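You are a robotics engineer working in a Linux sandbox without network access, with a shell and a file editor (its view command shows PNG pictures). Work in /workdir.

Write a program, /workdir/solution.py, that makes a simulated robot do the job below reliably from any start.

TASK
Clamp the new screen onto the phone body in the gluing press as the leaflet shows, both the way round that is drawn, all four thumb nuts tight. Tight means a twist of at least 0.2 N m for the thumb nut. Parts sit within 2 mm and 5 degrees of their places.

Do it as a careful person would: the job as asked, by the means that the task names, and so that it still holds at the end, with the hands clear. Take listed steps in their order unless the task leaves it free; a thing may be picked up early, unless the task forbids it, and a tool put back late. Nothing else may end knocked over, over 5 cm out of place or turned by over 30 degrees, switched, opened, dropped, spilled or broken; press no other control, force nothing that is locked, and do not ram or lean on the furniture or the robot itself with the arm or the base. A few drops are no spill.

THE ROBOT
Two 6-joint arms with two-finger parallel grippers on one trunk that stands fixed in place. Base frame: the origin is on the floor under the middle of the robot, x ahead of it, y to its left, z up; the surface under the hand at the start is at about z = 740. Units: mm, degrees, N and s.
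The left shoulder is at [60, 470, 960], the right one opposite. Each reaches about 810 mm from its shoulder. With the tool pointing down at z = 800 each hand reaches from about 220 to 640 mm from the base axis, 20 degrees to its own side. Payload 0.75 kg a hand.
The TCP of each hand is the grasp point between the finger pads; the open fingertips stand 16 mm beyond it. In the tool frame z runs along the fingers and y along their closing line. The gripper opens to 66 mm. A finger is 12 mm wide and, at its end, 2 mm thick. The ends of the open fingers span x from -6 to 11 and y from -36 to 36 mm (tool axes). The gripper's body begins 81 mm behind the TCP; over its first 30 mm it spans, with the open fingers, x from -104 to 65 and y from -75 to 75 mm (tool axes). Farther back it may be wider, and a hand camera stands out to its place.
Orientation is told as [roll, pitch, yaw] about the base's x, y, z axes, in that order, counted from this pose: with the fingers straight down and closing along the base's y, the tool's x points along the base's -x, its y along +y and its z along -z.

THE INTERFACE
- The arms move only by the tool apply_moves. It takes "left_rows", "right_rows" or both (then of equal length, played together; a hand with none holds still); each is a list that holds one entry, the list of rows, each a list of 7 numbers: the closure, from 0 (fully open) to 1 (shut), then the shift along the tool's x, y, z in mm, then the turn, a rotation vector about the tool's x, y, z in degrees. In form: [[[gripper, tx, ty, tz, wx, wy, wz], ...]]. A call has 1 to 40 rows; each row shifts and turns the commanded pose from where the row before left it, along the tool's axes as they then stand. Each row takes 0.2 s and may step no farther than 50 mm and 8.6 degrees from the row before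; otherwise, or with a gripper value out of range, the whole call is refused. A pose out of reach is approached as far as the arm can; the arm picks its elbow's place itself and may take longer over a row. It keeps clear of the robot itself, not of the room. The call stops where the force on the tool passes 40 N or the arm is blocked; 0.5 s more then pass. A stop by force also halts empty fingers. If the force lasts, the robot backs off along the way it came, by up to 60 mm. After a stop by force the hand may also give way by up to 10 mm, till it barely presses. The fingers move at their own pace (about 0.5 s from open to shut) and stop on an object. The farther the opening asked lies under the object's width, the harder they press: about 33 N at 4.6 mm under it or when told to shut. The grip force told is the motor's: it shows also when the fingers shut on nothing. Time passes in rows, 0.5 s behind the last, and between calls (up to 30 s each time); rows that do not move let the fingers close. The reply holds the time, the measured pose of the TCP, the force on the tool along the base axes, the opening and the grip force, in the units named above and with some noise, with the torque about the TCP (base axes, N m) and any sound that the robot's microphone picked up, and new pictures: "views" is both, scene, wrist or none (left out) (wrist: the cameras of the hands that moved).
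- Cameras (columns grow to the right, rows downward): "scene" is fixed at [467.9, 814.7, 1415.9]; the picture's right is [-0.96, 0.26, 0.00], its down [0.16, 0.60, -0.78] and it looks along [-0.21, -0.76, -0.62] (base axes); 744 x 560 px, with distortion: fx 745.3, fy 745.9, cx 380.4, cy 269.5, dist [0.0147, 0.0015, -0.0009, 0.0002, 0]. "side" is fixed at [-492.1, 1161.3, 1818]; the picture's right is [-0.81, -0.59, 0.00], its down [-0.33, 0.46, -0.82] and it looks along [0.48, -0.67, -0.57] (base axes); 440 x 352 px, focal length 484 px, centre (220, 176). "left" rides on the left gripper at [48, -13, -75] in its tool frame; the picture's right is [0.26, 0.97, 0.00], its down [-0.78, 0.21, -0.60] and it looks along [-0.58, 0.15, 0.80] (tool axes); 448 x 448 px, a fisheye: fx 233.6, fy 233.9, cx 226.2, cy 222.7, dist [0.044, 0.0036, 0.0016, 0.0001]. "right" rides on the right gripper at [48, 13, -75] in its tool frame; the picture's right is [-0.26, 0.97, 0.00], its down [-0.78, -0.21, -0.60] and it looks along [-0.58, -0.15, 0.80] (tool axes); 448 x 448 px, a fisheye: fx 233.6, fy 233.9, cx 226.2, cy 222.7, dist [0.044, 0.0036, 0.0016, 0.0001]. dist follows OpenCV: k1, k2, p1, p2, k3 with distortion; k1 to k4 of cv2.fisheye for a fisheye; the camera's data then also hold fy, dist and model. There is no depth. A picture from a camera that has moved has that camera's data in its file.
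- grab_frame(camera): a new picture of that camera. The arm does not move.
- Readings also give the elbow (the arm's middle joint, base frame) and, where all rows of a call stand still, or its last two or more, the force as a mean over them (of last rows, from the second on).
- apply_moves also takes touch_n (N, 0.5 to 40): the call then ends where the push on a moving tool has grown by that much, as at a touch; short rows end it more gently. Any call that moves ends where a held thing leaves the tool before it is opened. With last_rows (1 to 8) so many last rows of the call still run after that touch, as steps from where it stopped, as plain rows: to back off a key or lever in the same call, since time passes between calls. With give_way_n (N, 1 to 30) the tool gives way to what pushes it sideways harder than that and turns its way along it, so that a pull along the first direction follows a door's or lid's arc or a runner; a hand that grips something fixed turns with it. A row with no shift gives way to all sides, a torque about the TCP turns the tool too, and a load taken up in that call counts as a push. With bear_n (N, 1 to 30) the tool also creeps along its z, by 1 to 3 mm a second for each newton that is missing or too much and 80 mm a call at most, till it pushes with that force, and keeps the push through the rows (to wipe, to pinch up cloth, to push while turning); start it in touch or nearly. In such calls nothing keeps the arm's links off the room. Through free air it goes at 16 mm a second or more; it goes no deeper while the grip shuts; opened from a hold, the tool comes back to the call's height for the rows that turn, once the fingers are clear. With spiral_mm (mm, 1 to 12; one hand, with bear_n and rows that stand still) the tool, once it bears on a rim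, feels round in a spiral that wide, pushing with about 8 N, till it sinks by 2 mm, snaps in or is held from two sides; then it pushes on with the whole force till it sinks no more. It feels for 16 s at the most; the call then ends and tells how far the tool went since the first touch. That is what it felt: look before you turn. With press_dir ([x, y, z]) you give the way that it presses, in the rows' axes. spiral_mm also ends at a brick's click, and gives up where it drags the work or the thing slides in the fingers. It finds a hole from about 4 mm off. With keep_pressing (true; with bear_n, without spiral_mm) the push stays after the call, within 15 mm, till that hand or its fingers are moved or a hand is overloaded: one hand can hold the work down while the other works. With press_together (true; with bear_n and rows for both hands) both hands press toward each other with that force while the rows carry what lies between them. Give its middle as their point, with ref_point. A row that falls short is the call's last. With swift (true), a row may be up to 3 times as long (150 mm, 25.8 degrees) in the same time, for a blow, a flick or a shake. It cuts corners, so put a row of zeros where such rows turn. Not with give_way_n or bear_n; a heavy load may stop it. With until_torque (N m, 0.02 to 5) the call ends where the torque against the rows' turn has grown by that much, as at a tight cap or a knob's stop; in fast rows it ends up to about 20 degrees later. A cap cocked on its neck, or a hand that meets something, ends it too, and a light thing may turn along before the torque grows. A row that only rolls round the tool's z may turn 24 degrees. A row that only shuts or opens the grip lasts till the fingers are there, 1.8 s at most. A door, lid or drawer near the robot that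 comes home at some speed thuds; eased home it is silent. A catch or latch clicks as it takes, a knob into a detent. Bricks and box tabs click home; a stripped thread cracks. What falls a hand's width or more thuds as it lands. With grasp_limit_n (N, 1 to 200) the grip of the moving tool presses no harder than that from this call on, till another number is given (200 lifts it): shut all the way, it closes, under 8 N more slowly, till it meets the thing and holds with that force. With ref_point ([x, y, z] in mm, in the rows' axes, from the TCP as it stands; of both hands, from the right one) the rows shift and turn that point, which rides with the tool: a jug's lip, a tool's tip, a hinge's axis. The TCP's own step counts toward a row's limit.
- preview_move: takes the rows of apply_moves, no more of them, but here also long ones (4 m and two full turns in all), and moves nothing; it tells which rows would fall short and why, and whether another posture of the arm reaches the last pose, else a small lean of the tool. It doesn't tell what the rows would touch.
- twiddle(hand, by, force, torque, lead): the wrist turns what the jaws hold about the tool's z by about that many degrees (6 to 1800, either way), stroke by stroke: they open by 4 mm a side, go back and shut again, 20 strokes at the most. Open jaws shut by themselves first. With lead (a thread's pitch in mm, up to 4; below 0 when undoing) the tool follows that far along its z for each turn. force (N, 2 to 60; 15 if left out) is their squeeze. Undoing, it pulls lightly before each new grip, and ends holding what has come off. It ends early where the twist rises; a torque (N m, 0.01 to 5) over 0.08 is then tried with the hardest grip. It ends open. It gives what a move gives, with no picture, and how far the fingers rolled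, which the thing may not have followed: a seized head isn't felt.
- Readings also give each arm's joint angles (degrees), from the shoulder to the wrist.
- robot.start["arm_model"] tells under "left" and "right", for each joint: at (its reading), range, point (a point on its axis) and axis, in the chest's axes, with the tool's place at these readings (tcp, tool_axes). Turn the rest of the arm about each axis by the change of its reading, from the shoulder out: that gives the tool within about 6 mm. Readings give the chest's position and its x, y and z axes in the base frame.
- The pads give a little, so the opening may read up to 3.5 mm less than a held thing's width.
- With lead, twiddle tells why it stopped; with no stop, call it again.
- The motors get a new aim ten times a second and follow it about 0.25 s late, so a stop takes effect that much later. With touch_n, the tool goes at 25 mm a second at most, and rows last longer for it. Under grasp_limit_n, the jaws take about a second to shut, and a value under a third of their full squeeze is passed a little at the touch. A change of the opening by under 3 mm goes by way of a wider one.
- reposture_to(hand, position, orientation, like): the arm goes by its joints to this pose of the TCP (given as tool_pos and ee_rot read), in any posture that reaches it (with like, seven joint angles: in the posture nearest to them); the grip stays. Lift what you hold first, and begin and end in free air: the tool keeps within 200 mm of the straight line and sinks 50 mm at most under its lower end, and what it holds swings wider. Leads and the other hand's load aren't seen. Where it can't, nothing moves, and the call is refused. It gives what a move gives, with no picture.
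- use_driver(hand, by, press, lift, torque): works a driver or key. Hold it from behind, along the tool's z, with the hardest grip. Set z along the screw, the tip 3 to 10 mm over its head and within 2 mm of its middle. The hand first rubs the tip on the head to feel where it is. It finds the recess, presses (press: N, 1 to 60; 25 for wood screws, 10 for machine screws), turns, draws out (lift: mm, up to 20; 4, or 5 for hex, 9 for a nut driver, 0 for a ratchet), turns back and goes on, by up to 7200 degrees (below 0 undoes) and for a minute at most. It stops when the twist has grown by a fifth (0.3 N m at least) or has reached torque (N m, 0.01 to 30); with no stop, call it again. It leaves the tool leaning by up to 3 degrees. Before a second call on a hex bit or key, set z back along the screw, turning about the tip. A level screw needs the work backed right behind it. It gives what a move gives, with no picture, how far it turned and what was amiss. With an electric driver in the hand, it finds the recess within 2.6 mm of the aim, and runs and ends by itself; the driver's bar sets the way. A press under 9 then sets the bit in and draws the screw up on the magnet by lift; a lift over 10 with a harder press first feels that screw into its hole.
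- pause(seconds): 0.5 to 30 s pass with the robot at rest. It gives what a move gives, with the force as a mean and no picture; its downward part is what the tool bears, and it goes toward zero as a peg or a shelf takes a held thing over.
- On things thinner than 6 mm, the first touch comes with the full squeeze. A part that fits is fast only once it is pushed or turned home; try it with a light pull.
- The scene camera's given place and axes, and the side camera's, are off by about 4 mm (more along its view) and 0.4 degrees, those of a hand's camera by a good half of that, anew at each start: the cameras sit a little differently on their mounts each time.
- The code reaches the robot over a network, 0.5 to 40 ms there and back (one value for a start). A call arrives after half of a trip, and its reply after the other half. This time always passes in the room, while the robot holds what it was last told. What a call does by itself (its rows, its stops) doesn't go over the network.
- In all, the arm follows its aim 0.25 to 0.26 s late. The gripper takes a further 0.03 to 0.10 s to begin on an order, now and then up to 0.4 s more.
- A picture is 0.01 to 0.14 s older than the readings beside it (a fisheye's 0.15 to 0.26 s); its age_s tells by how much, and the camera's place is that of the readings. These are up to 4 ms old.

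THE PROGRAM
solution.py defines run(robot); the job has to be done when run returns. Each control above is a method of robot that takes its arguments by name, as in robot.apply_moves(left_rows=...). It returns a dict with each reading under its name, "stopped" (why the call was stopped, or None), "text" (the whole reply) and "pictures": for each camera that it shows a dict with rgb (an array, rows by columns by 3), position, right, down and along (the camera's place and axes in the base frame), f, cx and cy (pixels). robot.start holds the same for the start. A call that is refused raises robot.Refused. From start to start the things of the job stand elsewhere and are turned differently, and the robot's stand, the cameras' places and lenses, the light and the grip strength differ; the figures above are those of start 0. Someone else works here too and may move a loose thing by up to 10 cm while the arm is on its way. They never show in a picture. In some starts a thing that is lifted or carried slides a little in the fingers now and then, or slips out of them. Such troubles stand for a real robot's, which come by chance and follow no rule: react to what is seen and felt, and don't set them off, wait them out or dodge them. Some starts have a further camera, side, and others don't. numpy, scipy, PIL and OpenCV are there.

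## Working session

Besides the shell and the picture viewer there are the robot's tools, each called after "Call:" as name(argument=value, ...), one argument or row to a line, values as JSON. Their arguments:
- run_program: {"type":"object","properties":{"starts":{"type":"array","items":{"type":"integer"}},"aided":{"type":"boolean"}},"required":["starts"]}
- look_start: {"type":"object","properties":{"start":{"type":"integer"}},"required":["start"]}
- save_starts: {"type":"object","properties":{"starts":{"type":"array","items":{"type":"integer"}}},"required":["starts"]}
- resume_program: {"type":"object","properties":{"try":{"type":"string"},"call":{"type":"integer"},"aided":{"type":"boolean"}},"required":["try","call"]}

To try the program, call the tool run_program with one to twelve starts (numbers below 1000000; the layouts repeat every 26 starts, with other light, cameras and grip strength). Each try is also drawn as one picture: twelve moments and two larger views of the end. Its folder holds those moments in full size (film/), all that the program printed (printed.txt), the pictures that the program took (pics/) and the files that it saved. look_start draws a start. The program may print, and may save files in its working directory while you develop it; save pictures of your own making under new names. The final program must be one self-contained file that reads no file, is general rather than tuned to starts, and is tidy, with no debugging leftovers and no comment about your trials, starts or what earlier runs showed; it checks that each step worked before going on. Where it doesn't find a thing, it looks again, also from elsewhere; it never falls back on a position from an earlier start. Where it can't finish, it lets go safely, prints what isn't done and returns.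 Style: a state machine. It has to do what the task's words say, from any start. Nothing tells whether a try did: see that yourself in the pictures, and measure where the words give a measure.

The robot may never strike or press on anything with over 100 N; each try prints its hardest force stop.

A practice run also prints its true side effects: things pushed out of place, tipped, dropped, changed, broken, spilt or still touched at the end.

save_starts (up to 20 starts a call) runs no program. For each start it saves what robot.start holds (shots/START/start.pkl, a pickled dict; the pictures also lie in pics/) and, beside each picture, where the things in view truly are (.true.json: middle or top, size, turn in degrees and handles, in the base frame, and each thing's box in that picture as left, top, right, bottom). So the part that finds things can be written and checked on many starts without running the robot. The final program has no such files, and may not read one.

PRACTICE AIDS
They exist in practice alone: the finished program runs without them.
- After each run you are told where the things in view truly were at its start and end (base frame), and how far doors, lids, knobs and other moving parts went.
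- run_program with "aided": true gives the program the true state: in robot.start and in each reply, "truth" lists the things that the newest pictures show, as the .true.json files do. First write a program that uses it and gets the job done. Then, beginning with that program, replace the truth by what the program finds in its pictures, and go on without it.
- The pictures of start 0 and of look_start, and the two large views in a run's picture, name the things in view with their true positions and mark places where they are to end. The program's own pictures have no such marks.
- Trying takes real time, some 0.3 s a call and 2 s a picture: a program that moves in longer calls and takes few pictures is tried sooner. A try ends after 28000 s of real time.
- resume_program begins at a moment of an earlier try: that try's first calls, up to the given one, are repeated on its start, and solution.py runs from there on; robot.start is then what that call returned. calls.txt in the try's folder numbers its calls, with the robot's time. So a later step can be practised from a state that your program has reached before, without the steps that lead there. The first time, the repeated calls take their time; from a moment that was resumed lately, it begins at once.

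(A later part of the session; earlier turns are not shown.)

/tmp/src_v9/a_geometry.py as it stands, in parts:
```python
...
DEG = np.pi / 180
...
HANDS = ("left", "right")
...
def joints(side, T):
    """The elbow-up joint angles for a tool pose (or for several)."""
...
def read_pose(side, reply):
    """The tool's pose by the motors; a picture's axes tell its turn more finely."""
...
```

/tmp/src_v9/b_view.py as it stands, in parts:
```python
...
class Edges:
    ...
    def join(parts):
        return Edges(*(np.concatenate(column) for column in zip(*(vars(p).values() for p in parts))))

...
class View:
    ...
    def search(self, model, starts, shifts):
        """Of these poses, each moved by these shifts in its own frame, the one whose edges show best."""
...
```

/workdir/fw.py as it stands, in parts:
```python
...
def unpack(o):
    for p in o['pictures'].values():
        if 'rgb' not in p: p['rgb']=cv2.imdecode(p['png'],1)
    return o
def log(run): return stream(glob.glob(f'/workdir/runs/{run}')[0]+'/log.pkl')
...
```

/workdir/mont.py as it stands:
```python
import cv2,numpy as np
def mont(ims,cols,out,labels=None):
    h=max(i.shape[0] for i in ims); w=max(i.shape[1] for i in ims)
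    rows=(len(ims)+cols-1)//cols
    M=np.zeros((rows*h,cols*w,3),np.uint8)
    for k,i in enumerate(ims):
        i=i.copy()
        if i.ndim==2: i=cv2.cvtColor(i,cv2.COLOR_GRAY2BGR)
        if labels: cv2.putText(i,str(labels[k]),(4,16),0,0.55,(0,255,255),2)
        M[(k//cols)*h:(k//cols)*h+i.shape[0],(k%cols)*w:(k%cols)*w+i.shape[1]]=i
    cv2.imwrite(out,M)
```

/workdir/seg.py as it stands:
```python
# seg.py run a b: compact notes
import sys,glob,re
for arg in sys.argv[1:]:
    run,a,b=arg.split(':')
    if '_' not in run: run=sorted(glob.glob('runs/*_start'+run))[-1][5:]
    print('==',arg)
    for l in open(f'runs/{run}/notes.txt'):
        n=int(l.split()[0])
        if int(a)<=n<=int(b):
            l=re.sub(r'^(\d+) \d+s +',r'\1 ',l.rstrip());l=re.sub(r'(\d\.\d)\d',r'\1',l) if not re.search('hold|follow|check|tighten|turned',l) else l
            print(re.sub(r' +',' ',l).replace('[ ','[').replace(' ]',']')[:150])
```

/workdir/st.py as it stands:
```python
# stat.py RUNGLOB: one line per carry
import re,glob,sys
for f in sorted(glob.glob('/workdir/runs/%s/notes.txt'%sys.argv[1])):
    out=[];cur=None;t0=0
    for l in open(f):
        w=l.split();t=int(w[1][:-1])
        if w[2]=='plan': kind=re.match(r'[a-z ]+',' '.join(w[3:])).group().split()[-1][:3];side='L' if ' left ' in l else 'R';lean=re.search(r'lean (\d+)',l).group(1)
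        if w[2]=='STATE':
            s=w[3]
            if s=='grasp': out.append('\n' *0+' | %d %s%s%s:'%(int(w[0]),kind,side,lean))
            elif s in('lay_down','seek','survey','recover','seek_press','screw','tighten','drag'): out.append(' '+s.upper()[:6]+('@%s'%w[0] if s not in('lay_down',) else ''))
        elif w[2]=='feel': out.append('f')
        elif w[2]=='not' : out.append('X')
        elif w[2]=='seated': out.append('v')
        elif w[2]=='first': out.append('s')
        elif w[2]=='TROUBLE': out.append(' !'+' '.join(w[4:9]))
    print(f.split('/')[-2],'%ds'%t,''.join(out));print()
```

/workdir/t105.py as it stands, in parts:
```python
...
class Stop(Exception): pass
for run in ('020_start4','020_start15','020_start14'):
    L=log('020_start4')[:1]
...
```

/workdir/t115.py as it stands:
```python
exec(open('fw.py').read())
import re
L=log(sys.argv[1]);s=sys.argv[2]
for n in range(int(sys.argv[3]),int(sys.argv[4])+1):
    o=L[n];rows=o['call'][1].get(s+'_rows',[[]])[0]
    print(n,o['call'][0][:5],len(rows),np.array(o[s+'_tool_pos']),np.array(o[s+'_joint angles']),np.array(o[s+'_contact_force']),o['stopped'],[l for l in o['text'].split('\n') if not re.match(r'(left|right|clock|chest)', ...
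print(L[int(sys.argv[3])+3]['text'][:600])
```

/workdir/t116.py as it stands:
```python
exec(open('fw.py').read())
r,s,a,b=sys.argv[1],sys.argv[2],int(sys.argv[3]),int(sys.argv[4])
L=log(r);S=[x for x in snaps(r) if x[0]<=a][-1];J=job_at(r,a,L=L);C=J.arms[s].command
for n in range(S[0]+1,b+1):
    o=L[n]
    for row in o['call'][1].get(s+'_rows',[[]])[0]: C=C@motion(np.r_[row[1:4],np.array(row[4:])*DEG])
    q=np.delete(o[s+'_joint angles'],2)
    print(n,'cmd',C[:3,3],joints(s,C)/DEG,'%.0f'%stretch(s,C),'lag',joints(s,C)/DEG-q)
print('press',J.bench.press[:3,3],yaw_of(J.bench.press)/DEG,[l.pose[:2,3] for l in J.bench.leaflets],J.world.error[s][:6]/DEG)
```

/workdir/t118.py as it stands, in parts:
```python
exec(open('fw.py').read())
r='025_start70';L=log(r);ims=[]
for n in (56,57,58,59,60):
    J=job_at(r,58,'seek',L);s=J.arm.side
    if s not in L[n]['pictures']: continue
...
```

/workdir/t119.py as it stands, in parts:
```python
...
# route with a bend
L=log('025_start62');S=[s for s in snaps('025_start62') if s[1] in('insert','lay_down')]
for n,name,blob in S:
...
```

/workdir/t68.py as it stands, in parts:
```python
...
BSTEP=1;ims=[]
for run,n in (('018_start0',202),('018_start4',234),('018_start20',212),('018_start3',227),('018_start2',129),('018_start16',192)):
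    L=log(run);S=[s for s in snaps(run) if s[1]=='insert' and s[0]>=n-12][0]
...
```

View /workdir/v/s.png

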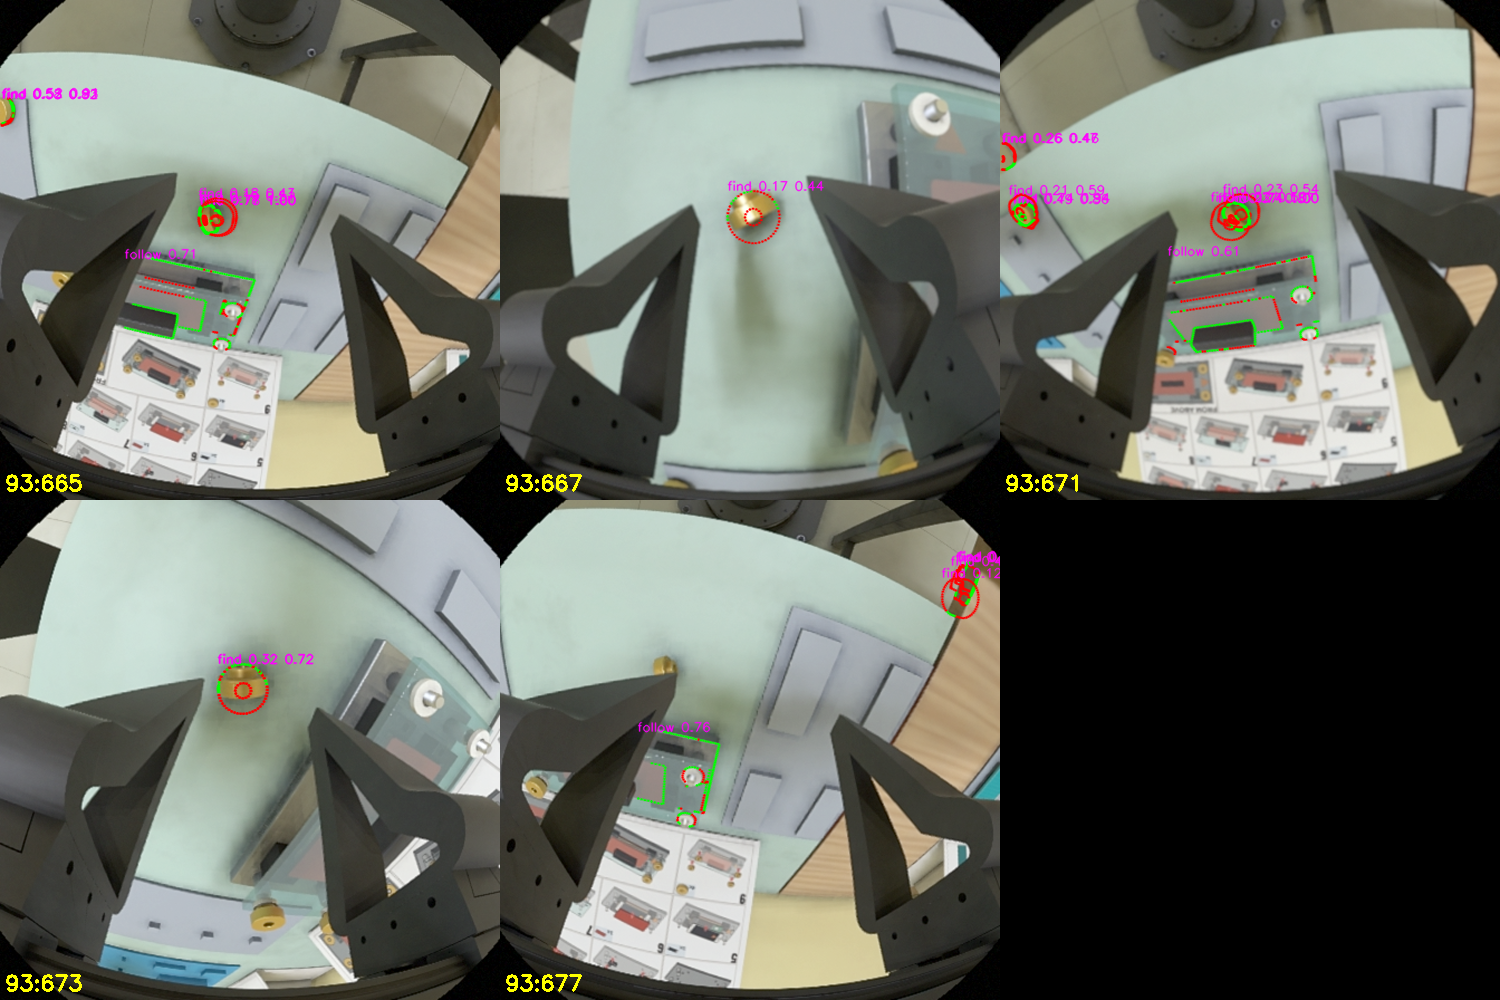

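```bash
cd /workdir && cat > t120.py <<'EOF'
exec(open('fw.py').read())
L=log('026_start93');ims=[]
for n,c in ((667,(228,190)),(673,(218,170)),(784,None),(789,None),(795,None),(815,None),(817,None),(832,None)):
    o=unpack(L[n]);p=list(o['pictures'].values())[0];im=p['rgb'][:,:,::-1]
    lab=cv2.cvtColor(im,cv2.COLOR_BGR2LAB)[130:260,170:290,2].astype(float);lab=cv2.blur(lab,(21,21));y,x=np.unravel_index(lab.argmax(),lab.shape);x+=170;y+=130
    ims.append(cv2.resize(im[y-40:y+40,x-40:x+40],None,fx=4,fy=4,interpolation=cv2.INTER_CUBIC));cv2.putText(ims[-1],str(n),(5,20),0,.7,(0,0,255),2)
cv2.imwrite('v/s.png',np.vstack([np.hstack(ims[:4]),np.hstack(ims[4:])]))
EOF
python t120.py
```

```text
(no output)
```

View /workdir/v/s.png

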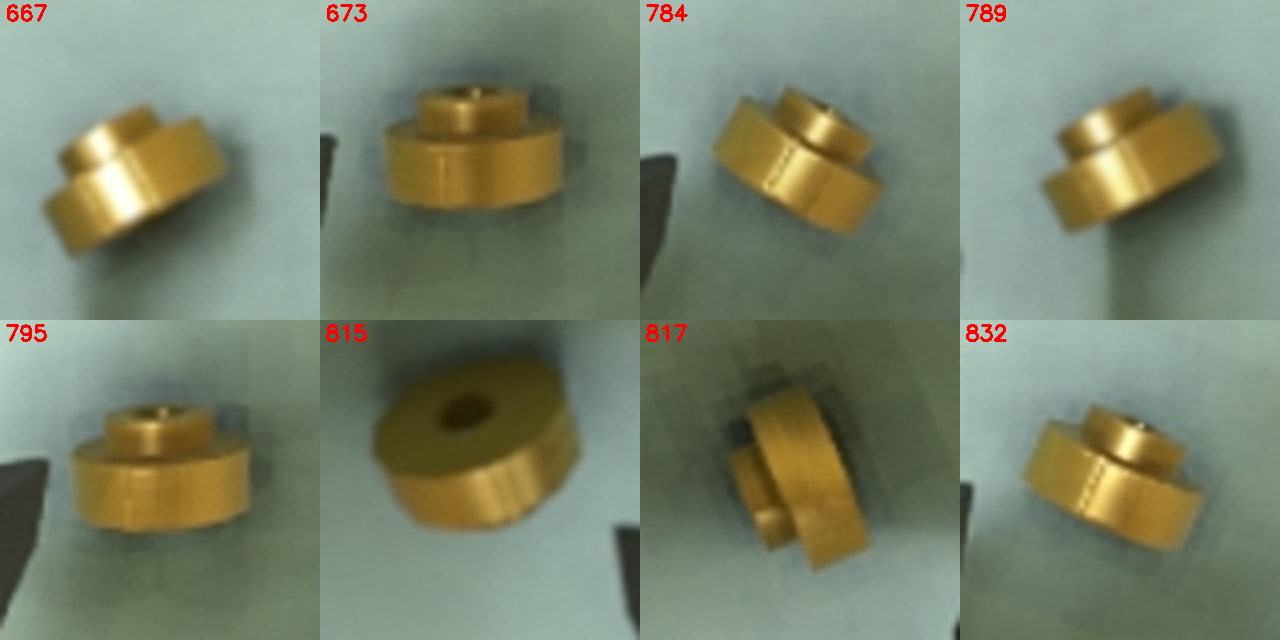

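```bash
cd /workdir && cat > t121.py <<'EOF'
import glob,re
for f in sorted(glob.glob('runs/01[5-9]_*/notes.txt')+glob.glob('runs/02*/notes.txt')):
    lines=[l.rstrip() for l in open(f)];kind=state=None;out=[];wait=False
    for l in lines:
        w=l.split()
        if w[2]=='plan': kind=re.match(r'[a-z ]+',' '.join(w[3:])).group().split()[-1][:3]
        if w[2]=='STATE' and w[3]!='recover': state=w[3]
        if w[2]=='TROUBLE' and re.search('left the tool|not in the fingers|has left',l) and not wait and state in('grasp','insert','lay_down'):
            out.append(' | %s %s %s:'%(w[0],kind,state[:3]));wait=True
        if wait and w[2]=='STATE' and w[3] in('seek','survey','check'): out.append(w[3][:2]+' ')
        if wait and w[2]=='found': out.append('lean'+w[-1]);wait=False
    if out: print(f.split('/')[1].replace('_start',':'),''.join(out)[:230])
EOF
python t121.py; cat src/c_shapes.py; sed -n 95,206p src/b_view.py
```

```text
016:3  | 274 was gra:se lean0 | 409 was gra:lean0
018:0  | 722 nut gra:se lean0
018:12  | 368 was ins:se se lean0
018:16  | 160 bod ins:se lean18
018:20  | 144 bod lay:se lean0 | 179 scr ins:se lean27
018:9  | 195 pad ins:se su su su su 
019:11  | 296 was ins:se lean0
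019:14  | 189 bod lay:se lean1
020:0  | 209 pad ins:se lean0
020:1  | 609 nut ins:se lean0
020:10  | 745 nut ins:se lean0 | 857 nut ins:se su su 
020:9  | 186 scr ins:se lean0 | 665 nut lay:se lean0
021:28  | 450 nut gra:se lean0 | 541 nut lay:se lean0
021:31  | 730 nut lay:se lean0
021:36  | 123 blo lay:se se lean0 | 219 scr ins:se lean9
021:39  | 219 pad ins:se lean37
021:41  | 567 nut ins:ch lean0
021:47  | 203 pla gra:se lean0
024:6  | 116 bod ins:ch se 
025:62  | 514 nut ins:ch lean0 | 760 nut ins:ch lean0 | 850 nut ins:se su su su su 
025:63  | 546 nut gra:se lean35
025:64  | 809 nut gra:se lean0
025:65  | 424 nut ins:ch lean0
025:67  | 278 pla ins:se se lean19
026:72  | 126 pad gra:se lean0
026:74  | 288 pla ins:ch se lean9
026:92  | 862 nut ins:se lean0
026:93  | 218 scr ins:se su lean2 | 336 pla ins:se lean0 | 644 nut gra:se lean0 | 658 nut ins:se se se lean0 | 689 nut lay:se lean0


# ---------------------------------------------------------------- what the things look like

def stations(a, b, gap):
    a, b = np.asarray(a, float), np.asarray(b, float)
    n = max(1, round(np.linalg.norm(b - a) / gap))
    return a + (b - a) * ((np.arange(n) + 0.5) / n)[:, None]


def drawn(corners, gap, step):
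    """The edges of a level figure whose corners run anticlockwise."""
    corners = np.asarray(corners, float)
    return Edges.join([Edges.of(stations(a, b, gap), unit(b - a), np.cross(unit(b - a), UP), step)
                       for a, b in zip(corners, np.roll(corners, -1, 0))])


def flat(*figures):
    """A shape whose edges are the same from everywhere."""
    edges = Edges.join(figures)
    return lambda eye: edges


def oblong(length, width, z, radius=0.0, centre=(0, 0)):
    """The corners of a level rectangle, rounded by radius."""
    arc = np.linspace(0, np.pi / 2, 4) if radius else np.zeros(1)
    return np.array([(centre[0] + sx * (length / 2 - radius) + radius * np.cos(a + k * np.pi / 2),
                      centre[1] + sy * (width / 2 - radius) + radius * np.sin(a + k * np.pi / 2), z)
                     for k, (sx, sy) in enumerate(((1, 1), (-1, 1), (-1, -1), (1, -1))) for a in arc])


def prism(corners, height):
    return np.vstack([corners, corners + height * UP])


def planes_of(piece):
    return np.unique(ConvexHull(piece).equations.round(5), axis=0)


def crossing(planes, points, eye, margin=0.0):
    """How far along the sight from each point to the eye it leaves a convex piece; -inf where it misses it."""
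    rate, height = unit(eye - points) @ planes[:, :3].T + 1e-9, points @ planes[:, :3].T + planes[:, 3] - margin
    enter = np.where(rate < 0, -height / rate, -np.inf).max(1)
    leave = np.where(rate > 0, -height / rate, np.inf).min(1)
    return np.where(enter < leave, leave, -np.inf)


class Shape:
    """A thing made of convex pieces, with marks on its top faces; its origin is on its underside."""

    def __init__(self, pieces, gap, step, marks=()):
        self.pieces = [np.asarray(piece, float) for piece in pieces]
        self.marks = list(marks)
        self.planes = [planes_of(piece) for piece in self.pieces]
        edges, faces, owner = [], [], []
        for k, piece in enumerate(self.pieces):
            hull = ConvexHull(piece)
            for i, neighbours in enumerate(hull.neighbors):
                for corner, j in enumerate(neighbours):
                    n1, n2 = hull.equations[i, :3], hull.equations[j, :3]
                    if i < j and n1 @ n2 < 0.999:
                        a, b = piece[np.delete(hull.simplices[i], corner)]
                        points = stations(a, b, gap)
                        edges.append(Edges.of(points, unit(b - a), unit(n1 + n2), step))
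                        faces += [(n1, n2)] * len(points)
                        owner += [k] * len(points)
        self.edges, self.faces, self.owner = Edges.join(edges), np.array(faces), np.array(owner)

    def __call__(self, eye):
        """The outline and the marks as seen from eye."""
        facing = (self.faces * (eye - self.edges.point)[:, None]).sum(2) > 0
        rim = facing[:, 0] != facing[:, 1]
        edges, owner = self.edges[rim], self.owner[rim]
        sight = unit(eye - edges.point)
        beside = edges.point + 0.5 * unit(edges.outward - sight * (sight * edges.outward).sum(1)[:, None])
        clear = np.ones(len(owner), bool)
        for k, planes in enumerate(self.planes if len(self.planes) > 1 else ()):
            clear &= np.isinf(crossing(planes, beside, eye)) | (owner == k)
        return Edges.join([edges[clear]] + [mark[unit(eye - mark.point)[:, 2] > 0.3] for mark in self.marks])


def finger_outline(opening):
    """The fingers' outline where it stands against the room, in the tool's frame."""
    lines = (((-2.55, 0.34, 13.0), (-25.05, 6.52, -50.0), 2.5, (-1, -1, 0)),
             ((7.0, 0.05, 16.7), (-2.0, -0.05, 16.15), 1.1, (0, -1, 1)),
             ((15.67, 18.14, -20.0), (9.18, 4.67, 12.0), 1.7, (1, 1, 1)))
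    parts = []
    for s in (1, -1):
        for a, b, gap, outward in lines:
            a, b = (np.add(v, (0, opening / 2, 0)) * (1, s, 1) for v in (a, b))
            parts.append(Edges.of(stations(a, b, gap), unit(b - a), np.multiply(outward, (1, s, 1)), (0.4, 0, 0)))
    return flat(*parts)
        self.free = np.zeros(self.colour.shape[:2], np.uint8)
        cv2.circle(self.free, (int(self.lens["cx"]), int(self.lens["cy"])), 256, 1, -1)
        self.free[:2] = self.free[:, :2] = self.free[:, -2:] = self.free[405:] = 0
        self.slopes = [cv2.GaussianBlur(cv2.Sobel(self.colour, cv2.CV_32F, *d) / 8, (0, 0), 1.2) for d in ((1, 0), (0, 1))]

    def project(self, q):
        c, d = self.lens, self.lens["dist"]
        r = np.hypot(q[..., 0], q[..., 1]) + 1e-9
        t = np.arctan2(r, q[..., 2])
        s = t * t
        k = t * (1 + s * (d[0] + s * (d[1] + s * (d[2] + s * d[3])))) / r
        return np.stack([c["f"] * q[..., 0] * k + c["cx"], c["fy"] * q[..., 1] * k + c["cy"]], -1)

    def rays(self):
        c = self.lens
        return fisheye_rays(self.free.shape, c["f"], c["fy"], c["cx"], c["cy"], tuple(c["dist"]))

    @staticmethod
    def sample(image, uv, mode=cv2.INTER_LINEAR):
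        shape = uv.shape[:-1]
        grid = uv.reshape(-1, shape[-1], 2).astype(np.float32)
        return cv2.remap(image, grid, None, mode).reshape(shape + image.shape[2:])

    def outline(self, X, pieces):
        """The pixels that these convex pieces cover."""
        mask = np.zeros_like(self.free)
        for piece in pieces:
            q = carry(X, piece)
            q = np.vstack([q] + [(w * q[:, None] + (1 - w) * q).reshape(-1, 3) for w in (0.25, 0.5)][:2 * (len(q) < 30)])
            q = q[q[:, 2] > 0.25 * np.linalg.norm(q, axis=1)]
            if len(q) > 2:
                hull = cv2.convexHull(np.round(self.project(q) * 16).astype(np.int32))
                cv2.fillConvexPoly(mask, hull, 1, shift=4)
        return mask

    def without(self, X, pieces, margin=2):
        """This view with what the pieces cover left out."""
        view = copy.copy(self)
        view.free = self.free & (1 - grown(self.outline(X, pieces), margin))
        return view

    def normals(self, X, edges):
        """Where the edges' points fall in the picture, and the way to the outside there."""
        q, R = carry(X, edges.point), X[:3, :3]
        uv = self.project(q)
        t = unit(self.project(q + 0.05 * edges.along @ R.T) - uv)
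        n = np.c_[-t[:, 1], t[:, 0]]
        out = self.project(q + 0.05 * edges.outward @ R.T) - uv
        return uv, n * np.where((out * n).sum(1) < 0, -1, 1)[:, None]

    def power(self, slope, step):
        """How well a slope in colour agrees with the step that is looked for."""
        return np.linalg.norm(slope * step, axis=-1) if self.either_way else (slope * step).sum(-1)

    def find_edges(self, uv, n, edges, reach):
        """The likeliest step in colour within reach of each point, across its edge."""
        k = np.arange(-reach - 1.5, reach + 1.51, 0.5)
        t = np.c_[n[:, 1], -n[:, 0]]
        grid = (uv[:, None, None] + n[:, None, None] * k[:, None]
                + t[:, None, None] * np.array([-1.0, 0.0, 1.0])[:, None, None])
        rgb = self.sample(self.rgb, grid, cv2.INTER_CUBIC).mean(1)
        tint = 100 * rgb / np.maximum(rgb.mean(1, keepdims=True), 6)
        colour = np.dstack([rgb @ (1, 2, 1) / 10.2, tint @ (-1, 1, 0), tint @ (0, 1, -1)])
        free = self.sample(self.free, grid[:, 1], cv2.INTER_NEAREST) > 0
        power = self.power((colour[:, 4:] - colour[:, :-4]) / 2, edges.step[:, None])
        before, here, after, k = power[:, :-2], power[:, 1:-1], power[:, 2:], k[3:-3]
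        peak = (here >= after) & (here > before) & (here > 1) & free[:, 4:-2] & free[:, 2:-4]
        merit = peak * np.sqrt(np.abs(here)) * np.exp(-0.5 * (k / (0.8 * reach)) ** 2)
        best = np.arange(len(uv)), merit.argmax(1)
        curve = np.minimum(before[best] - 2 * here[best] + after[best], -1e-6)
        offset = k[best[1]] + 0.25 * (before[best] - after[best]) / curve
        return uv + n * offset[:, None], merit[best] > 0

    def search(self, model, starts, shifts):
        """Of these poses, each moved by these shifts in its own frame, the one whose edges show best."""
        best = -np.inf, starts[0]
        for X in starts:
            edges = model(inv(X)[:3, 3])
            edges = edges[::max(1, len(edges.point) // 80)]
            n = self.normals(X, edges)[1]
            uv = self.project(carry(X, edges.point + shifts[:, None]))
            power = self.power(self.sample(self.slopes[0], uv) * n[:, :1] + self.sample(self.slopes[1], uv) * n[:, 1:], edges.step)
            score = np.where(self.sample(self.free, uv, cv2.INTER_NEAREST), np.clip(power, -0.5, 2), 0.4).mean(1)
            if score.max() > best[0]:
                best = score.max(), X @ pose(p=shifts[score.argmax()])
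        return best[1]

    def fit(self, model, X0, cov, start=None, reaches=(6, 4, 3, 2, 2)):
        """Move a thing from start till its edges lie on the picture's, held back by the belief X0, cov."""
        X = X0 if start is None else start
        prior = np.linalg.inv(cov)
        for reach in reaches:
            edges = model(inv(X)[:3, 3])
            if len(edges.point):
                edges = edges[self.sample(self.free, self.project(carry(X, edges.point)), cv2.INTER_NEAREST) > 0]
            if len(edges.point) < 8:
                return Fit(X0, np.zeros((6, 6)), 0.0, 0)
            uv, n = self.normals(X, edges)
            target, found = self.find_edges(uv, n, edges, reach)
            for width in (0.5, 0.3, 0.25):
                q = carry(X, edges.point)
                uv = self.project(q)
                slope = np.stack([((self.project(q + 0.01 * X[:3, j]) - uv) * n).sum(1) * 100 for j in range(3)], 1)
                J = np.c_[slope, np.cross(edges.point, slope)]
                miss = ((target - uv) * n).sum(1)
                weight = found / (1 + (miss / (reach * width)) ** 2) ** 2
                info = (J.T * weight) @ J
                X = X @ motion(np.linalg.solve(info + prior, J.T @ (weight * miss) - prior @ motion_of(inv(X0) @ X)))
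        agree = found & (np.abs(miss) < 0.8)
        fit = Fit(X, info, agree.mean(), int(agree.sum()))
        self.debug = fit.debug = (uv, agree, miss, edges, n, target, found)  # DEV
        return fit
```

```bash
cd /workdir && cat > t122.py <<'EOF'
exec(open('fw.py').read())
import re
ims=[]
for r,n0 in (('018_start0',722),('020_start1',609),('020_start10',745),('020_start9',665),('021_start28',450),('021_start28',541),('021_start31',730),('021_start41',567),('025_start62',514),('025_start62',760),('025_start64',809),('025_start65',424),('026_start92',862),('026_start93',644),('026_start93',689),('025_start63',546)):
    n=next(int(l.split()[0]) for l in open(f'runs/{r}/notes.txt') if int(l.split()[0])>n0 and 'follow thumb' in l)
    o=unpack(log(r)[n]);p=list(o['pictures'].values())[0];im=p['rgb'][:,:,::-1]
    lab=cv2.cvtColor(im,cv2.COLOR_BGR2LAB)[150:260,170:290,2].astype(float);lab=cv2.blur(lab,(31,31));y,x=np.unravel_index(lab.argmax(),lab.shape);x+=170;y+=150
    ims.append(cv2.resize(im[y-45:y+45,x-45:x+45],None,fx=2,fy=2,interpolation=cv2.INTER_CUBIC));cv2.putText(ims[-1],r[9:]+':'+str(n),(5,20),0,.6,(0,0,255),2)
cv2.imwrite('v/s.png',np.vstack([np.hstack(ims[:8]),np.hstack(ims[8:])]))
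EOF
python t122.py; grep -n "def lattice" -A8 src/*.py
```

```text
src/b_view.py:29:def lattice(reach, gap, heights=(0,)):
src/b_view.py-30-    steps = np.arange(-(reach // gap), reach // gap + 1) * gap
src/b_view.py-31-    return np.array(list(itertools.product(steps, steps, heights)))
src/b_view.py-32-
src/b_view.py-33-
src/b_view.py-34-@functools.lru_cache(4)
src/b_view.py-35-def fisheye_rays(shape, fx, fy, cx, cy, d):
src/b_view.py-36-    """The direction that each pixel looks in."""
src/b_view.py-37-    x, y = np.meshgrid((np.arange(shape[1]) - cx) / fx, (np.arange(shape[0]) - cy) / fy)Traceback (most recent call last):
  File "/workdir/t122.py", line 6, in <module>
    o=unpack(log(r)[n]);p=list(o['pictures'].values())[0];im=p['rgb'][:,:,::-1]
             ~~~~~~^^^
IndexError: list index out of range
```

View /workdir/v/s.png

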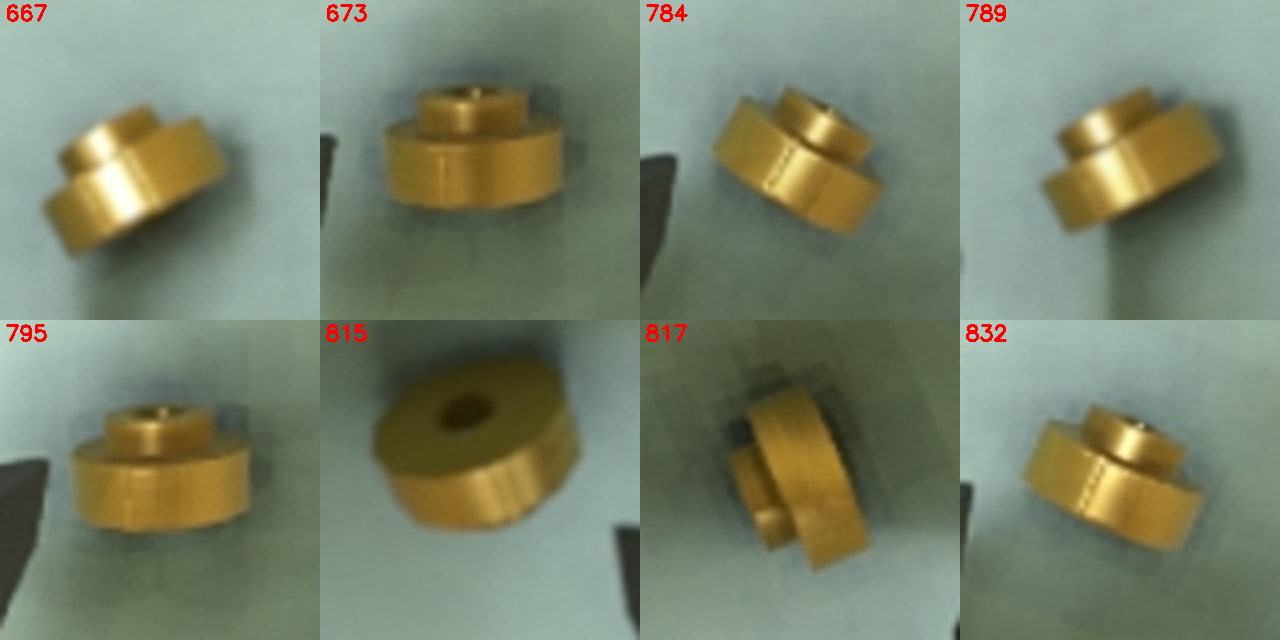

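```bash
cd /workdir && python - <<'EOF'
s=open('t122.py').read()
s=s.replace("    o=unpack(log(r)[n]);","    L=log(r)\n    if n>=len(L): ims.append(np.zeros((180,180,3),np.uint8));continue\n    o=unpack(L[n]);")
open('t122.py','w').write(s)
EOF
python t122.py
```

```text
(no output)
```

View /workdir/v/s.png

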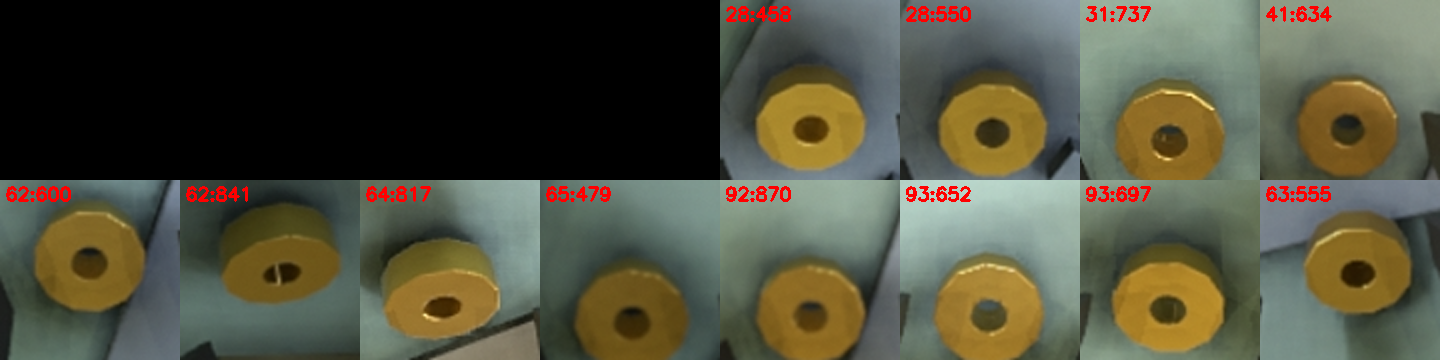

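```bash
cd /workdir && python st.py '026_start[78]*' | grep -v '^$' | sed -E 's/ \| [0-9]+ [a-zA-Z0-9]+:v//g; s/TIGHTE@[0-9]+/T/g; s/SCREW@[0-9]+/S/g' | cut -c1-420; python seg.py 92:822:862 | grep -vE "lower:|hold th" | cut -c1-110; for a in 93:222:224 72:130:132 96:530:533; do python seg.py $a | cut -c1-330; done; grep -h "stopped \[" runs/026*/notes.txt | cut -c1-400
```

```text
026_start72 1423s  SURVEY@2 | 12 bloR0:fv | 37 bloR7:Xv | 64 bloR14:fffffv | 117 padL27: !left arm was stopped: stopped RECOVE@126 SEEK@130 !left arm was stopped: out RECOVE@131 | 165 bodL0: LAY_DO | 208 scrL27:XXv SURVEY@245 | 255 padL27:XXXXv | 359 wasR0: LAY_DO | 379 wasL14:fv | 407 wasR0:fv | 458 nutR0:sv S | 515 nutR0:sv S | 579 nutR21:Xsv S | 658 nutR33:sv S T T T T T T T T
026_start74 1554s  SURVEY@2 | 36 bloR0: LAY_DO | 91 bloR0: LAY_DO | 137 bloR33: LAY_DO | 225 scrL0:Xv | 280 plaL0: !left arm was stopped: stopped RECOVE@288 SEEK@295 | 413 wasR0: LAY_DO | 432 wasL0:fv | 463 nutR0:sv S | 528 nutL7:sv S | 595 nutR14: !thumb nut is not where RECOVE@596 SEEK@599 | 601 nutR14:XsXsv S | 739 nutR0: LAY_DO | 757 nutL0:sv S T T T T T T T T
026_start75 1442s  SURVEY@2 | 85 bloR0: LAY_DO | 191 padL0:XXv | 255 wasR14:fv | 296 wasL21: LAY_DO | 399 nutR21:sv S | 472 nutR0: LAY_DO | 491 nutL0:sv S | 557 nutR0: LAY_DO | 575 nutL0:sv S | 643 nutR27:sv S T T T T T T T T
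026_start76 1426s  SURVEY@2 | 13 bloL0:fv | 37 bloL14:fv | 66 bloR14:fv | 91 bloR0: LAY_DO | 140 padL0:fv | 206 padL7:XXXXv | 261 plaL0:fv | 286 wasR7:fv | 364 wasL21: LAY_DO | 384 wasL0: !fingers missed the washer RECOVE@410 | 438 nutR14:sv S | 501 nutL14:sv S | 580 nutR33:sXsXsv S | 689 nutR27: LAY_DO | 709 nutL0:sv S T T T T T T T T
026_start77 1441s  SURVEY@2 | 67 bloR0: LAY_DO | 109 bloR7: LAY_DO | 219 scrL14:XXv | 348 wasR0: LAY_DO | 367 wasL7:fffv | 397 wasR0: LAY_DO | 445 nutR0: LAY_DO | 466 nutL7:sv S | 529 nutR0:sv S | 595 nutR7:sv S | 718 nutR21: LAY_DO | 734 nutL7:sv S T T T T T T T T
026_start78 1521s  SURVEY@2 | 13 bloL7:fv | 94 bloR0: LAY_DO | 113 bloL21:fv SEEK@137 | 203 padL0:Xv | 255 wasR7:ffv | 307 wasL27:fX LAY_DO | 339 wasL0: !fingers missed the washer RECOVE@350 | 380 wasR0: LAY_DO | 410 wasL0:Xfv | 452 nutR0: LAY_DO | 469 nutL0:sv S | 539 nutR0: LAY_DO | 557 nutL0:sv S | 623 nutR7:sv S | 697 nutR27:sv S T T T T T T T T
026_start79 1616s  SURVEY@2 SEEK@12 | 57 bloR0: LAY_DO | 79 bloL14:fv | 112 bloR21: LAY_DO | 200 scrL21:Xv | 230 padL21:XXXXXXXX LAY_DO | 311 padL21:XXv | 358 plaL21:Xfv | 417 wasR7: LAY_DO | 501 wasR0: LAY_DO | 520 wasL7:fv | 549 nutR0: LAY_DO | 569 nutL7:sv S S !left arm was stopped: stopped RECOVE@619 S | 665 nutR0:sv S | 727 nutR7:sv S | 862 nutR7: LAY_DO | 881 nutL7:sv S T T T T T T T T
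026_start84 1370s  SURVEY@2 | 39 bloR7:fv | 64 bloR14:fffv | 90 bloR7: LAY_DO | 129 padL21:Xv | 154 bodL21:ffv | 221 plaR7:fv | 250 wasR0:fffv | 278 wasR0:Xv | 305 wasR21:fv | 331 wasR0: LAY_DO | 378 nutR0:sv S | 434 nutR0:sv S | 491 nutR0: LAY_DO | 512 nutL7:sv S | 639 nutR27:sXXsv S T T T T T T T T
026_start88 1580s  SURVEY@2 | 12 bloR7: LAY_DO | 107 bloR21: LAY_DO | 150 padL21:fffffv | 210 scrL21:XXXv | 255 padL21:XXXXv | 358 wasR0: LAY_DO | 379 wasL7:Xfv | 416 wasR0: LAY_DO | 507 nutR0: LAY_DO | 524 nutL7:sv S | 623 nutR0:sv S | 680 nutR14:sv S | 790 nutR33: LAY_DO | 807 nutL0:sv S T T T T T T T T
== 92:822:862
822 overhang -0.6
822 STATE insert
823 follow press 0.82 199 [1.47 -0.21 0.02 -0.32 -0.36 0.45]
824 follow press 0.81 187 [-0.05 0.12 -0.18 -0.03 0.04 0.03]
824 aim 0 [4.0 -0.5 0. -0.2 -2.0 0.0] height 5.4
825 aim 1 [3.3 3.0 0. -0.1 -1.2 0.3] height 3.3
826 aim 2 [0.9 2.5 0. -0.2 -0.5 0.0] height 2.8
827 aim 3 [1.5 0.8 0. -0.3 -0.6 -0.0] height 2.9
828 aim 4 [-0.9 -0.9 0. -0.3 -0.4 -0.0] height 4.0
832 first stroke 14 [-0.9 4.9 -2.0] -0.0
833 pulled up 8.9 24.0 2.7
833 not in [-1.4 4.2 -8.9 -1. 1.2 98.3]
835 follow press 0.75 173 [0.41 -0.24 0.09 -0.26 -0.17 0.76]
835 aim 0 [2.5 0.1 0. -0.4 -1.7 0.5] height 10.4
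836 aim 1 [0.6 -1.1 0. -0.2 -0.7 0.0] height 4.1
837 aim 2 [-1.4 0.7 0. -0.0 -0.2 0.3] height 6.4
838 aim 3 [-1.8 1.7 0. 0.1 -0.0 0.4] height 4.9
839 aim 4 [-1.4 0.5 0. -0.4 -0.3 0.3] height 8.4
843 first stroke 14 [-1.8 6.2 -2.0] 0.0
844 pulled up 8.3 23.9 2.6
844 not in [-1.3 5.8 -8.3 -0.5 1.3 98.1]
846 follow press 0.74 166 [0.22 -0.13 0.33 -0.2 -0.08 -0.08]
846 aim 0 [1.9 -1.1 0. -0.2 -1.5 -0.1] height 5.7
847 aim 1 [0.5 -0.4 0. -0.2 -0.8 0.2] height 3.3
851 first stroke 14 [-0.7 7.8 -2.0] 0.0
852 pulled up 7.4 23.9 1.9
852 not in [0.1 5.7 -7.4 -0.8 0.6 97.8]
854 follow press 0.76 170 [0.15 -0.22 0.07 -0.21 -0.12 0.1]
854 aim 0 [2.0 0.1 0. -0.4 -1.0 -0.0] height 8.8
855 aim 1 [1.8 -0.1 -0. -0.5 -0.9 0.1] height 6.5
856 aim 2 [0.6 -0.7 0. -0.5 -0.6 0.1] height 6.4
860 first stroke 15 [0.0 5.7 -1.3] 0.0
861 pulled up 7.0 24.0 2.4
861 not in [0.2 3.5 -7.0 -0.9 0.7 105.1]
862 stopped stopped in row 19 (left hand): the held thing left the tool; the commanded pose is now the measure
862 TROUBLE the left arm was stopped: stopped in row 19 (left hand): the held thing left the tool; the command
862 STATE recover
== 93:222:224
222 STATE seek
223 stopped ['left hand out of reach, approached as far as the arm can: row 12 (row 12: joint 4 at its end (1 is at the shoulder); short by 6.0 mm and
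223 TROUBLE the left arm was stopped: out of reach
223 STATE recover
== 72:130:132
130 STATE seek
131 stopped ['left hand out of reach, approached as far as the arm can: row 25 (row 25: joint 4, 6 at its end (1 is at the shoulder); short by 4.0 mm 
131 TROUBLE the left arm was stopped: out of reach
131 STATE recover
== 96:530:533
530 pulled up 0.0 23.7 12.3
530 lower: left 0.1 pushed 0.0 [3.0 -1.0]
530 seated [1.9 -1.4 -7. -0.0 0.9 -149.9]
532 stopped ['left hand out of reach, approached as far as the arm can: row 1 (row 1: the arm is stretched; short by 0.0 mm and 3.0 degrees)']
532 TROUBLE the left arm was stopped: out of reach
532 STATE recover
131 224s    stopped ['left hand out of reach, approached as far as the arm can: row 25 (row 25: joint 4, 6 at its end (1 is at the shoulder); short by 4.0 mm and 5.0 degrees)']
223 338s    stopped ['left hand out of reach, approached as far as the arm can: row 12 (row 12: joint 4 at its end (1 is at the shoulder); short by 6.0 mm and 5.0 degrees)']
532 786s    stopped ['left hand out of reach, approached as far as the arm can: row 1 (row 1: the arm is stretched; short by 0.0 mm and 3.0 degrees)']
534 788s    stopped ['left hand out of reach, approached as far as the arm can: row 1 (row 1: joint 2 at its end (1 is at the shoulder); short by 6.0 mm and 0.0 degrees)']
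```

```bash
cd /workdir && python t115.py 026_start93 left 217 226 | head -10 | cut -c1-150;  python t115.py 026_start72 left 125 134 | head -10 | cut -c1-150; python t116.py 026_start93 left 222 223 | cut -c1-100; python seg.py 79:238:262 | grep -vE "hold sil" | cut -c1-100
```

```text
217 apply 4 [373.2 138.9 788.9] [39.5 44.9  0.  77.  17.  75.8 31.9] [ 1.9 -2.2 -2.1] None 
218 apply 19 [470.2  13.4 812.1] [ 42.1  54.2   0.   53.6  21.5  59.8 106.3] [ 6.4 -5.1 -3.1] stopped in row 15 (left hand): the held thing left the t
219 apply 1 [470.1  13.7 812.6] [ 42.1  54.1   0.   53.7  21.5  59.8 106.3] [ 4.1 -4.9 -1.1] None 
220 apply 1 [469.1  15.4 812.8] [ 42.   54.    0.   53.7  21.5  60.4 106.3] [ 2.5 -1.3 -1.7] None 
221 apply 4 [469.7  14.1 859.8] [ 42.1  50.8   0.   50.7  20.5  66.  108.7] [ 3.3 -3.6 -1.2] None 
222 repos 0 [469.5  11.2 869.7] [  42.3   49.6    0.    51.3 -159.3  -65.3  -71.2] [-5.1  3.5  0.2] None 
223 apply 14 [382.9   1.7 882.5] [  53.8   45.     0.    54.4 -175.3  -75.3 -122.1] [ 3.1 -4.9 -0.9] None 
224 apply 1 [382.9   1.7 882.7] [  53.8   45.     0.    54.4 -175.3  -75.3 -122.1] [ 3.5 -4.5 -0.6] None 
225 apply 4 [382.2   2.9 929.7] [  53.8   43.     0.    49.2 -175.5  -82.3 -121.6] [ 1.  -1.9 -1.9] None 
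226 repos 0 [383.1  -0.4 939.5] [53.9 42.5  0.  48.4  4.6 82.2 58.4] [-3.3  4.8 -0.3] None 
125 apply 1 [381.7 221.8 767.2] [  31.    42.9    0.    87.    14.4   73.1 -158.5] [-2.1  0.8  4. ] None 
126 apply 4 [383.  221.4 796.6] [  31.    39.4    0.    87.    14.1   76.2 -157.9] [ 0.4 -1.1  0. ] stopped in row 4 (left hand): the held thing left 
127 apply 1 [382.9 221.4 796.6] [  31.    39.4    0.    87.    14.1   76.2 -157.9] [ 0.8 -1.2  0.5] None 
128 apply 1 [382.8 221.5 796.5] [  31.    39.4    0.    87.    14.1   76.1 -157.9] [ 1.8 -1.1 -0.1] None 
129 apply 4 [382.2 221.2 834. ] [  31.    35.5    0.    85.9   14.    81.4 -156.8] [-0.1 -0.3 -2.9] None 
130 repos 0 [382.7 219.7 839.9] [  31.2   34.5    0.    86.2 -166.1  -81.    23.1] [-0.2  0.4 -3.2] None 
131 apply 36 [301.8 220.7 878.1] [  42.6    9.8    0.   114.5 -173.3  -59.1  175.1] [ 2.4 -2.4 -1.9] None 
132 apply 1 [301.7 220.8 878.2] [  42.6    9.8    0.   114.5 -173.3  -59.1  175.1] [ 2.5 -1.7 -1.4] None 
133 apply 4 [299.9 222.7 922.1] [  42.3    4.7    0.   111.8 -173.3  -66.1  175.3] [ 0.2  0.1 -2.5] None 
134 repos 0 [300.  219.8 923.3] [ 43.    4.9   0.  111.2   6.1  66.5  -3.8] [ 0.6  0.7 -2. ] None 
223 cmd [375.39  -3.94 909.24] [-56.14  43.19  52.6   -0.62  77.87 -54.6 ] 567 lag [-109.94   -1.81 
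press [493.1  -21.5  739.97] -88.77325585807031 [array([599.12, -33.7 ]), array([ 602.6 , -617.91])]
== 79:238:262
238 overhang 3.1
238 STATE insert
239 follow press 0.84 79 [0.24 -0.32 -0.19 -0.07 0.03 0.2]
240 follow press 0.73 149 [-0.02 0.35 0.76 0.05 -0.24 -0.17]
240 aim 0 [4.5 -2.6 0. -0.8 -0.9 0.0] height 4.6
241 aim 1 [-1.6 1.7 0. 0.2 0.2 0.1] height 5.3
242 aim 2 [-0.0 -1.5 0. -0.3 -0.3 -0.0] height 3.2
243 aim 3 [-0.6 -1.5 0. -0.4 -0.2 -0.1] height 3.7
244 aim 4 [-0.4 -0.0 0. -0.3 -0.2 -0.0] height 5.3
244 lower: left 4.7 pushed 0.0 [-1.6 1.1]
245 lower: left 1.3 pushed 0.0 [-1.9 1.5]
246 lower: left 0.9 pushed 1.6 [-2.2 1.8]
247 lower: left 0.6 pushed 4.2 [-2.7 1.5]
248 follow press 0.71 105 [0.44 -0.13 -0.34 -0.19 0.01 0.01]
248 not in [-2.8 1.1 -1.5 0.6 -0.2 -0.8]
250 follow press 0.74 70 [-0.11 -0.08 0.08 -0.03 0.03 0.11]
250 aim 0 [2.0 -1.3 0. -0.8 -0.4 0.4] height 14.2
251 aim 1 [1.6 -1.2 0. -0.7 -0.3 0.2] height 13.1
252 aim 2 [1.2 -0.7 0. -0.2 -0.2 0.4] height 10.5
253 aim 3 [0.9 -0.9 0. -0.1 -0.1 0.2] height 10.9
254 aim 4 [-0.2 -0.0 0. 0.1 -0.1 -0.1] height 11.2
254 lower: left 10.7 pushed 0.0 [-2.7 2.4]
255 lower: left 6.3 pushed 0.0 [-1.4 1.7]
256 lower: left 2.1 pushed 0.0 [0.6 0.3]
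257 lower: left 1.9 pushed 1.8 [-0.3 1.3]
258 lower: left 1.8 pushed 4.6 [-1.1 0.9]
259 follow press 0.76 116 [-0.06 0.13 0.06 -0.11 0.06 -0.05]
259 not in [-1.0 1.0 -2.3 0.6 0.0 -0.8]
261 follow press 0.77 154 [0.05 -0.37 -0.28 -0.15 -0.05 -0.14]
261 aim 0 [3.1 -4.3 0. -0.7 -0.2 -0.1] height 7.5
262 aim 1 [0.4 -0.5 0. 0.1 0.4 0.1] height 5.4
262 lower: left 4.9 pushed 0.0 [-0.8 0.7]
```

```bash
cd /workdir && cat > t123.py <<'EOF'
exec(open('fw.py').read())
L=log('026_start93')
for n in (30,100,217,400,560):
    for s in HANDS:
        o=dict(L[n],pictures={});print(n,s,(joints(s,read_pose(s,o))/DEG).round(),np.delete(o[s+'_joint angles'],2).round())
k=0
for f in sorted(glob.glob('runs/02[156]_*')):
    L=log(f[5:])
    for n,o in enumerate(L):
        if o['call'][0]=='reposture_to':
            s=o['call'][1]['hand'];k+=1
            d=np.abs(np.array(o[s+'_joint angles'])-L[n-1][s+'_joint angles']).max()
            if d>15: print(f[5:],n,s,L[n-1][s+'_joint angles'],o[s+'_joint angles'])
print(k)
EOF
python t123.py
```

```text
30 left [-22. -20. 129.  -0.  66. -21.] [ 22. -20. 129.   0.  66.  21.]
30 right [ 45.  55.  55.   0.  68. -49.] [ 45.  55.  55.   0.  68. -49.]
100 left [-22. -20. 129.  -0.  66. -21.] [ 22. -20. 129.   0.  66.  21.]
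100 right [ 61.  58.  51.  -1.  69. -28.] [ 61.  58.  51.  -1.  69. -28.]
217 left [-39.  45.  77. -17.  76. -32.] [40. 45. 77. 17. 76. 32.]
217 right [ 22. -21. 130.  -1.  68.  21.] [ 22. -21. 130.  -1.  68.  21.]
400 left [-41.  47.  70.  -1.  36.   4.] [41. 47. 70.  1. 36. -4.]
400 right [ 22. -20. 130.  -1.  68.  21.] [ 22. -20. 130.  -1.  68.  21.]
560 left [-22. -21. 130.   0.  66. -21.] [ 22. -21. 130.  -0.  66.  21.]
560 right [  36.   64.   26.    6.   90. -109.] [  36.   64.   27.    6.   90. -109.]
026_start72 130 left [31.0, 35.5, 0.0, 85.9, 14.0, 81.4, -156.8] [31.2, 34.5, 0.0, 86.2, -166.1, -81.0, 23.1]
026_start72 134 left [42.3, 4.7, 0.0, 111.8, -173.3, -66.1, 175.3] [43.0, 4.9, 0.0, 111.2, 6.1, 66.5, -3.8]
026_start93 222 left [42.1, 50.8, 0.0, 50.7, 20.5, 66.0, 108.7] [42.3, 49.6, 0.0, 51.3, -159.3, -65.3, -71.2]
026_start93 226 left [53.8, 43.0, 0.0, 49.2, -175.5, -82.3, -121.6] [53.9, 42.5, 0.0, 48.4, 4.6, 82.2, 58.4]
232
```

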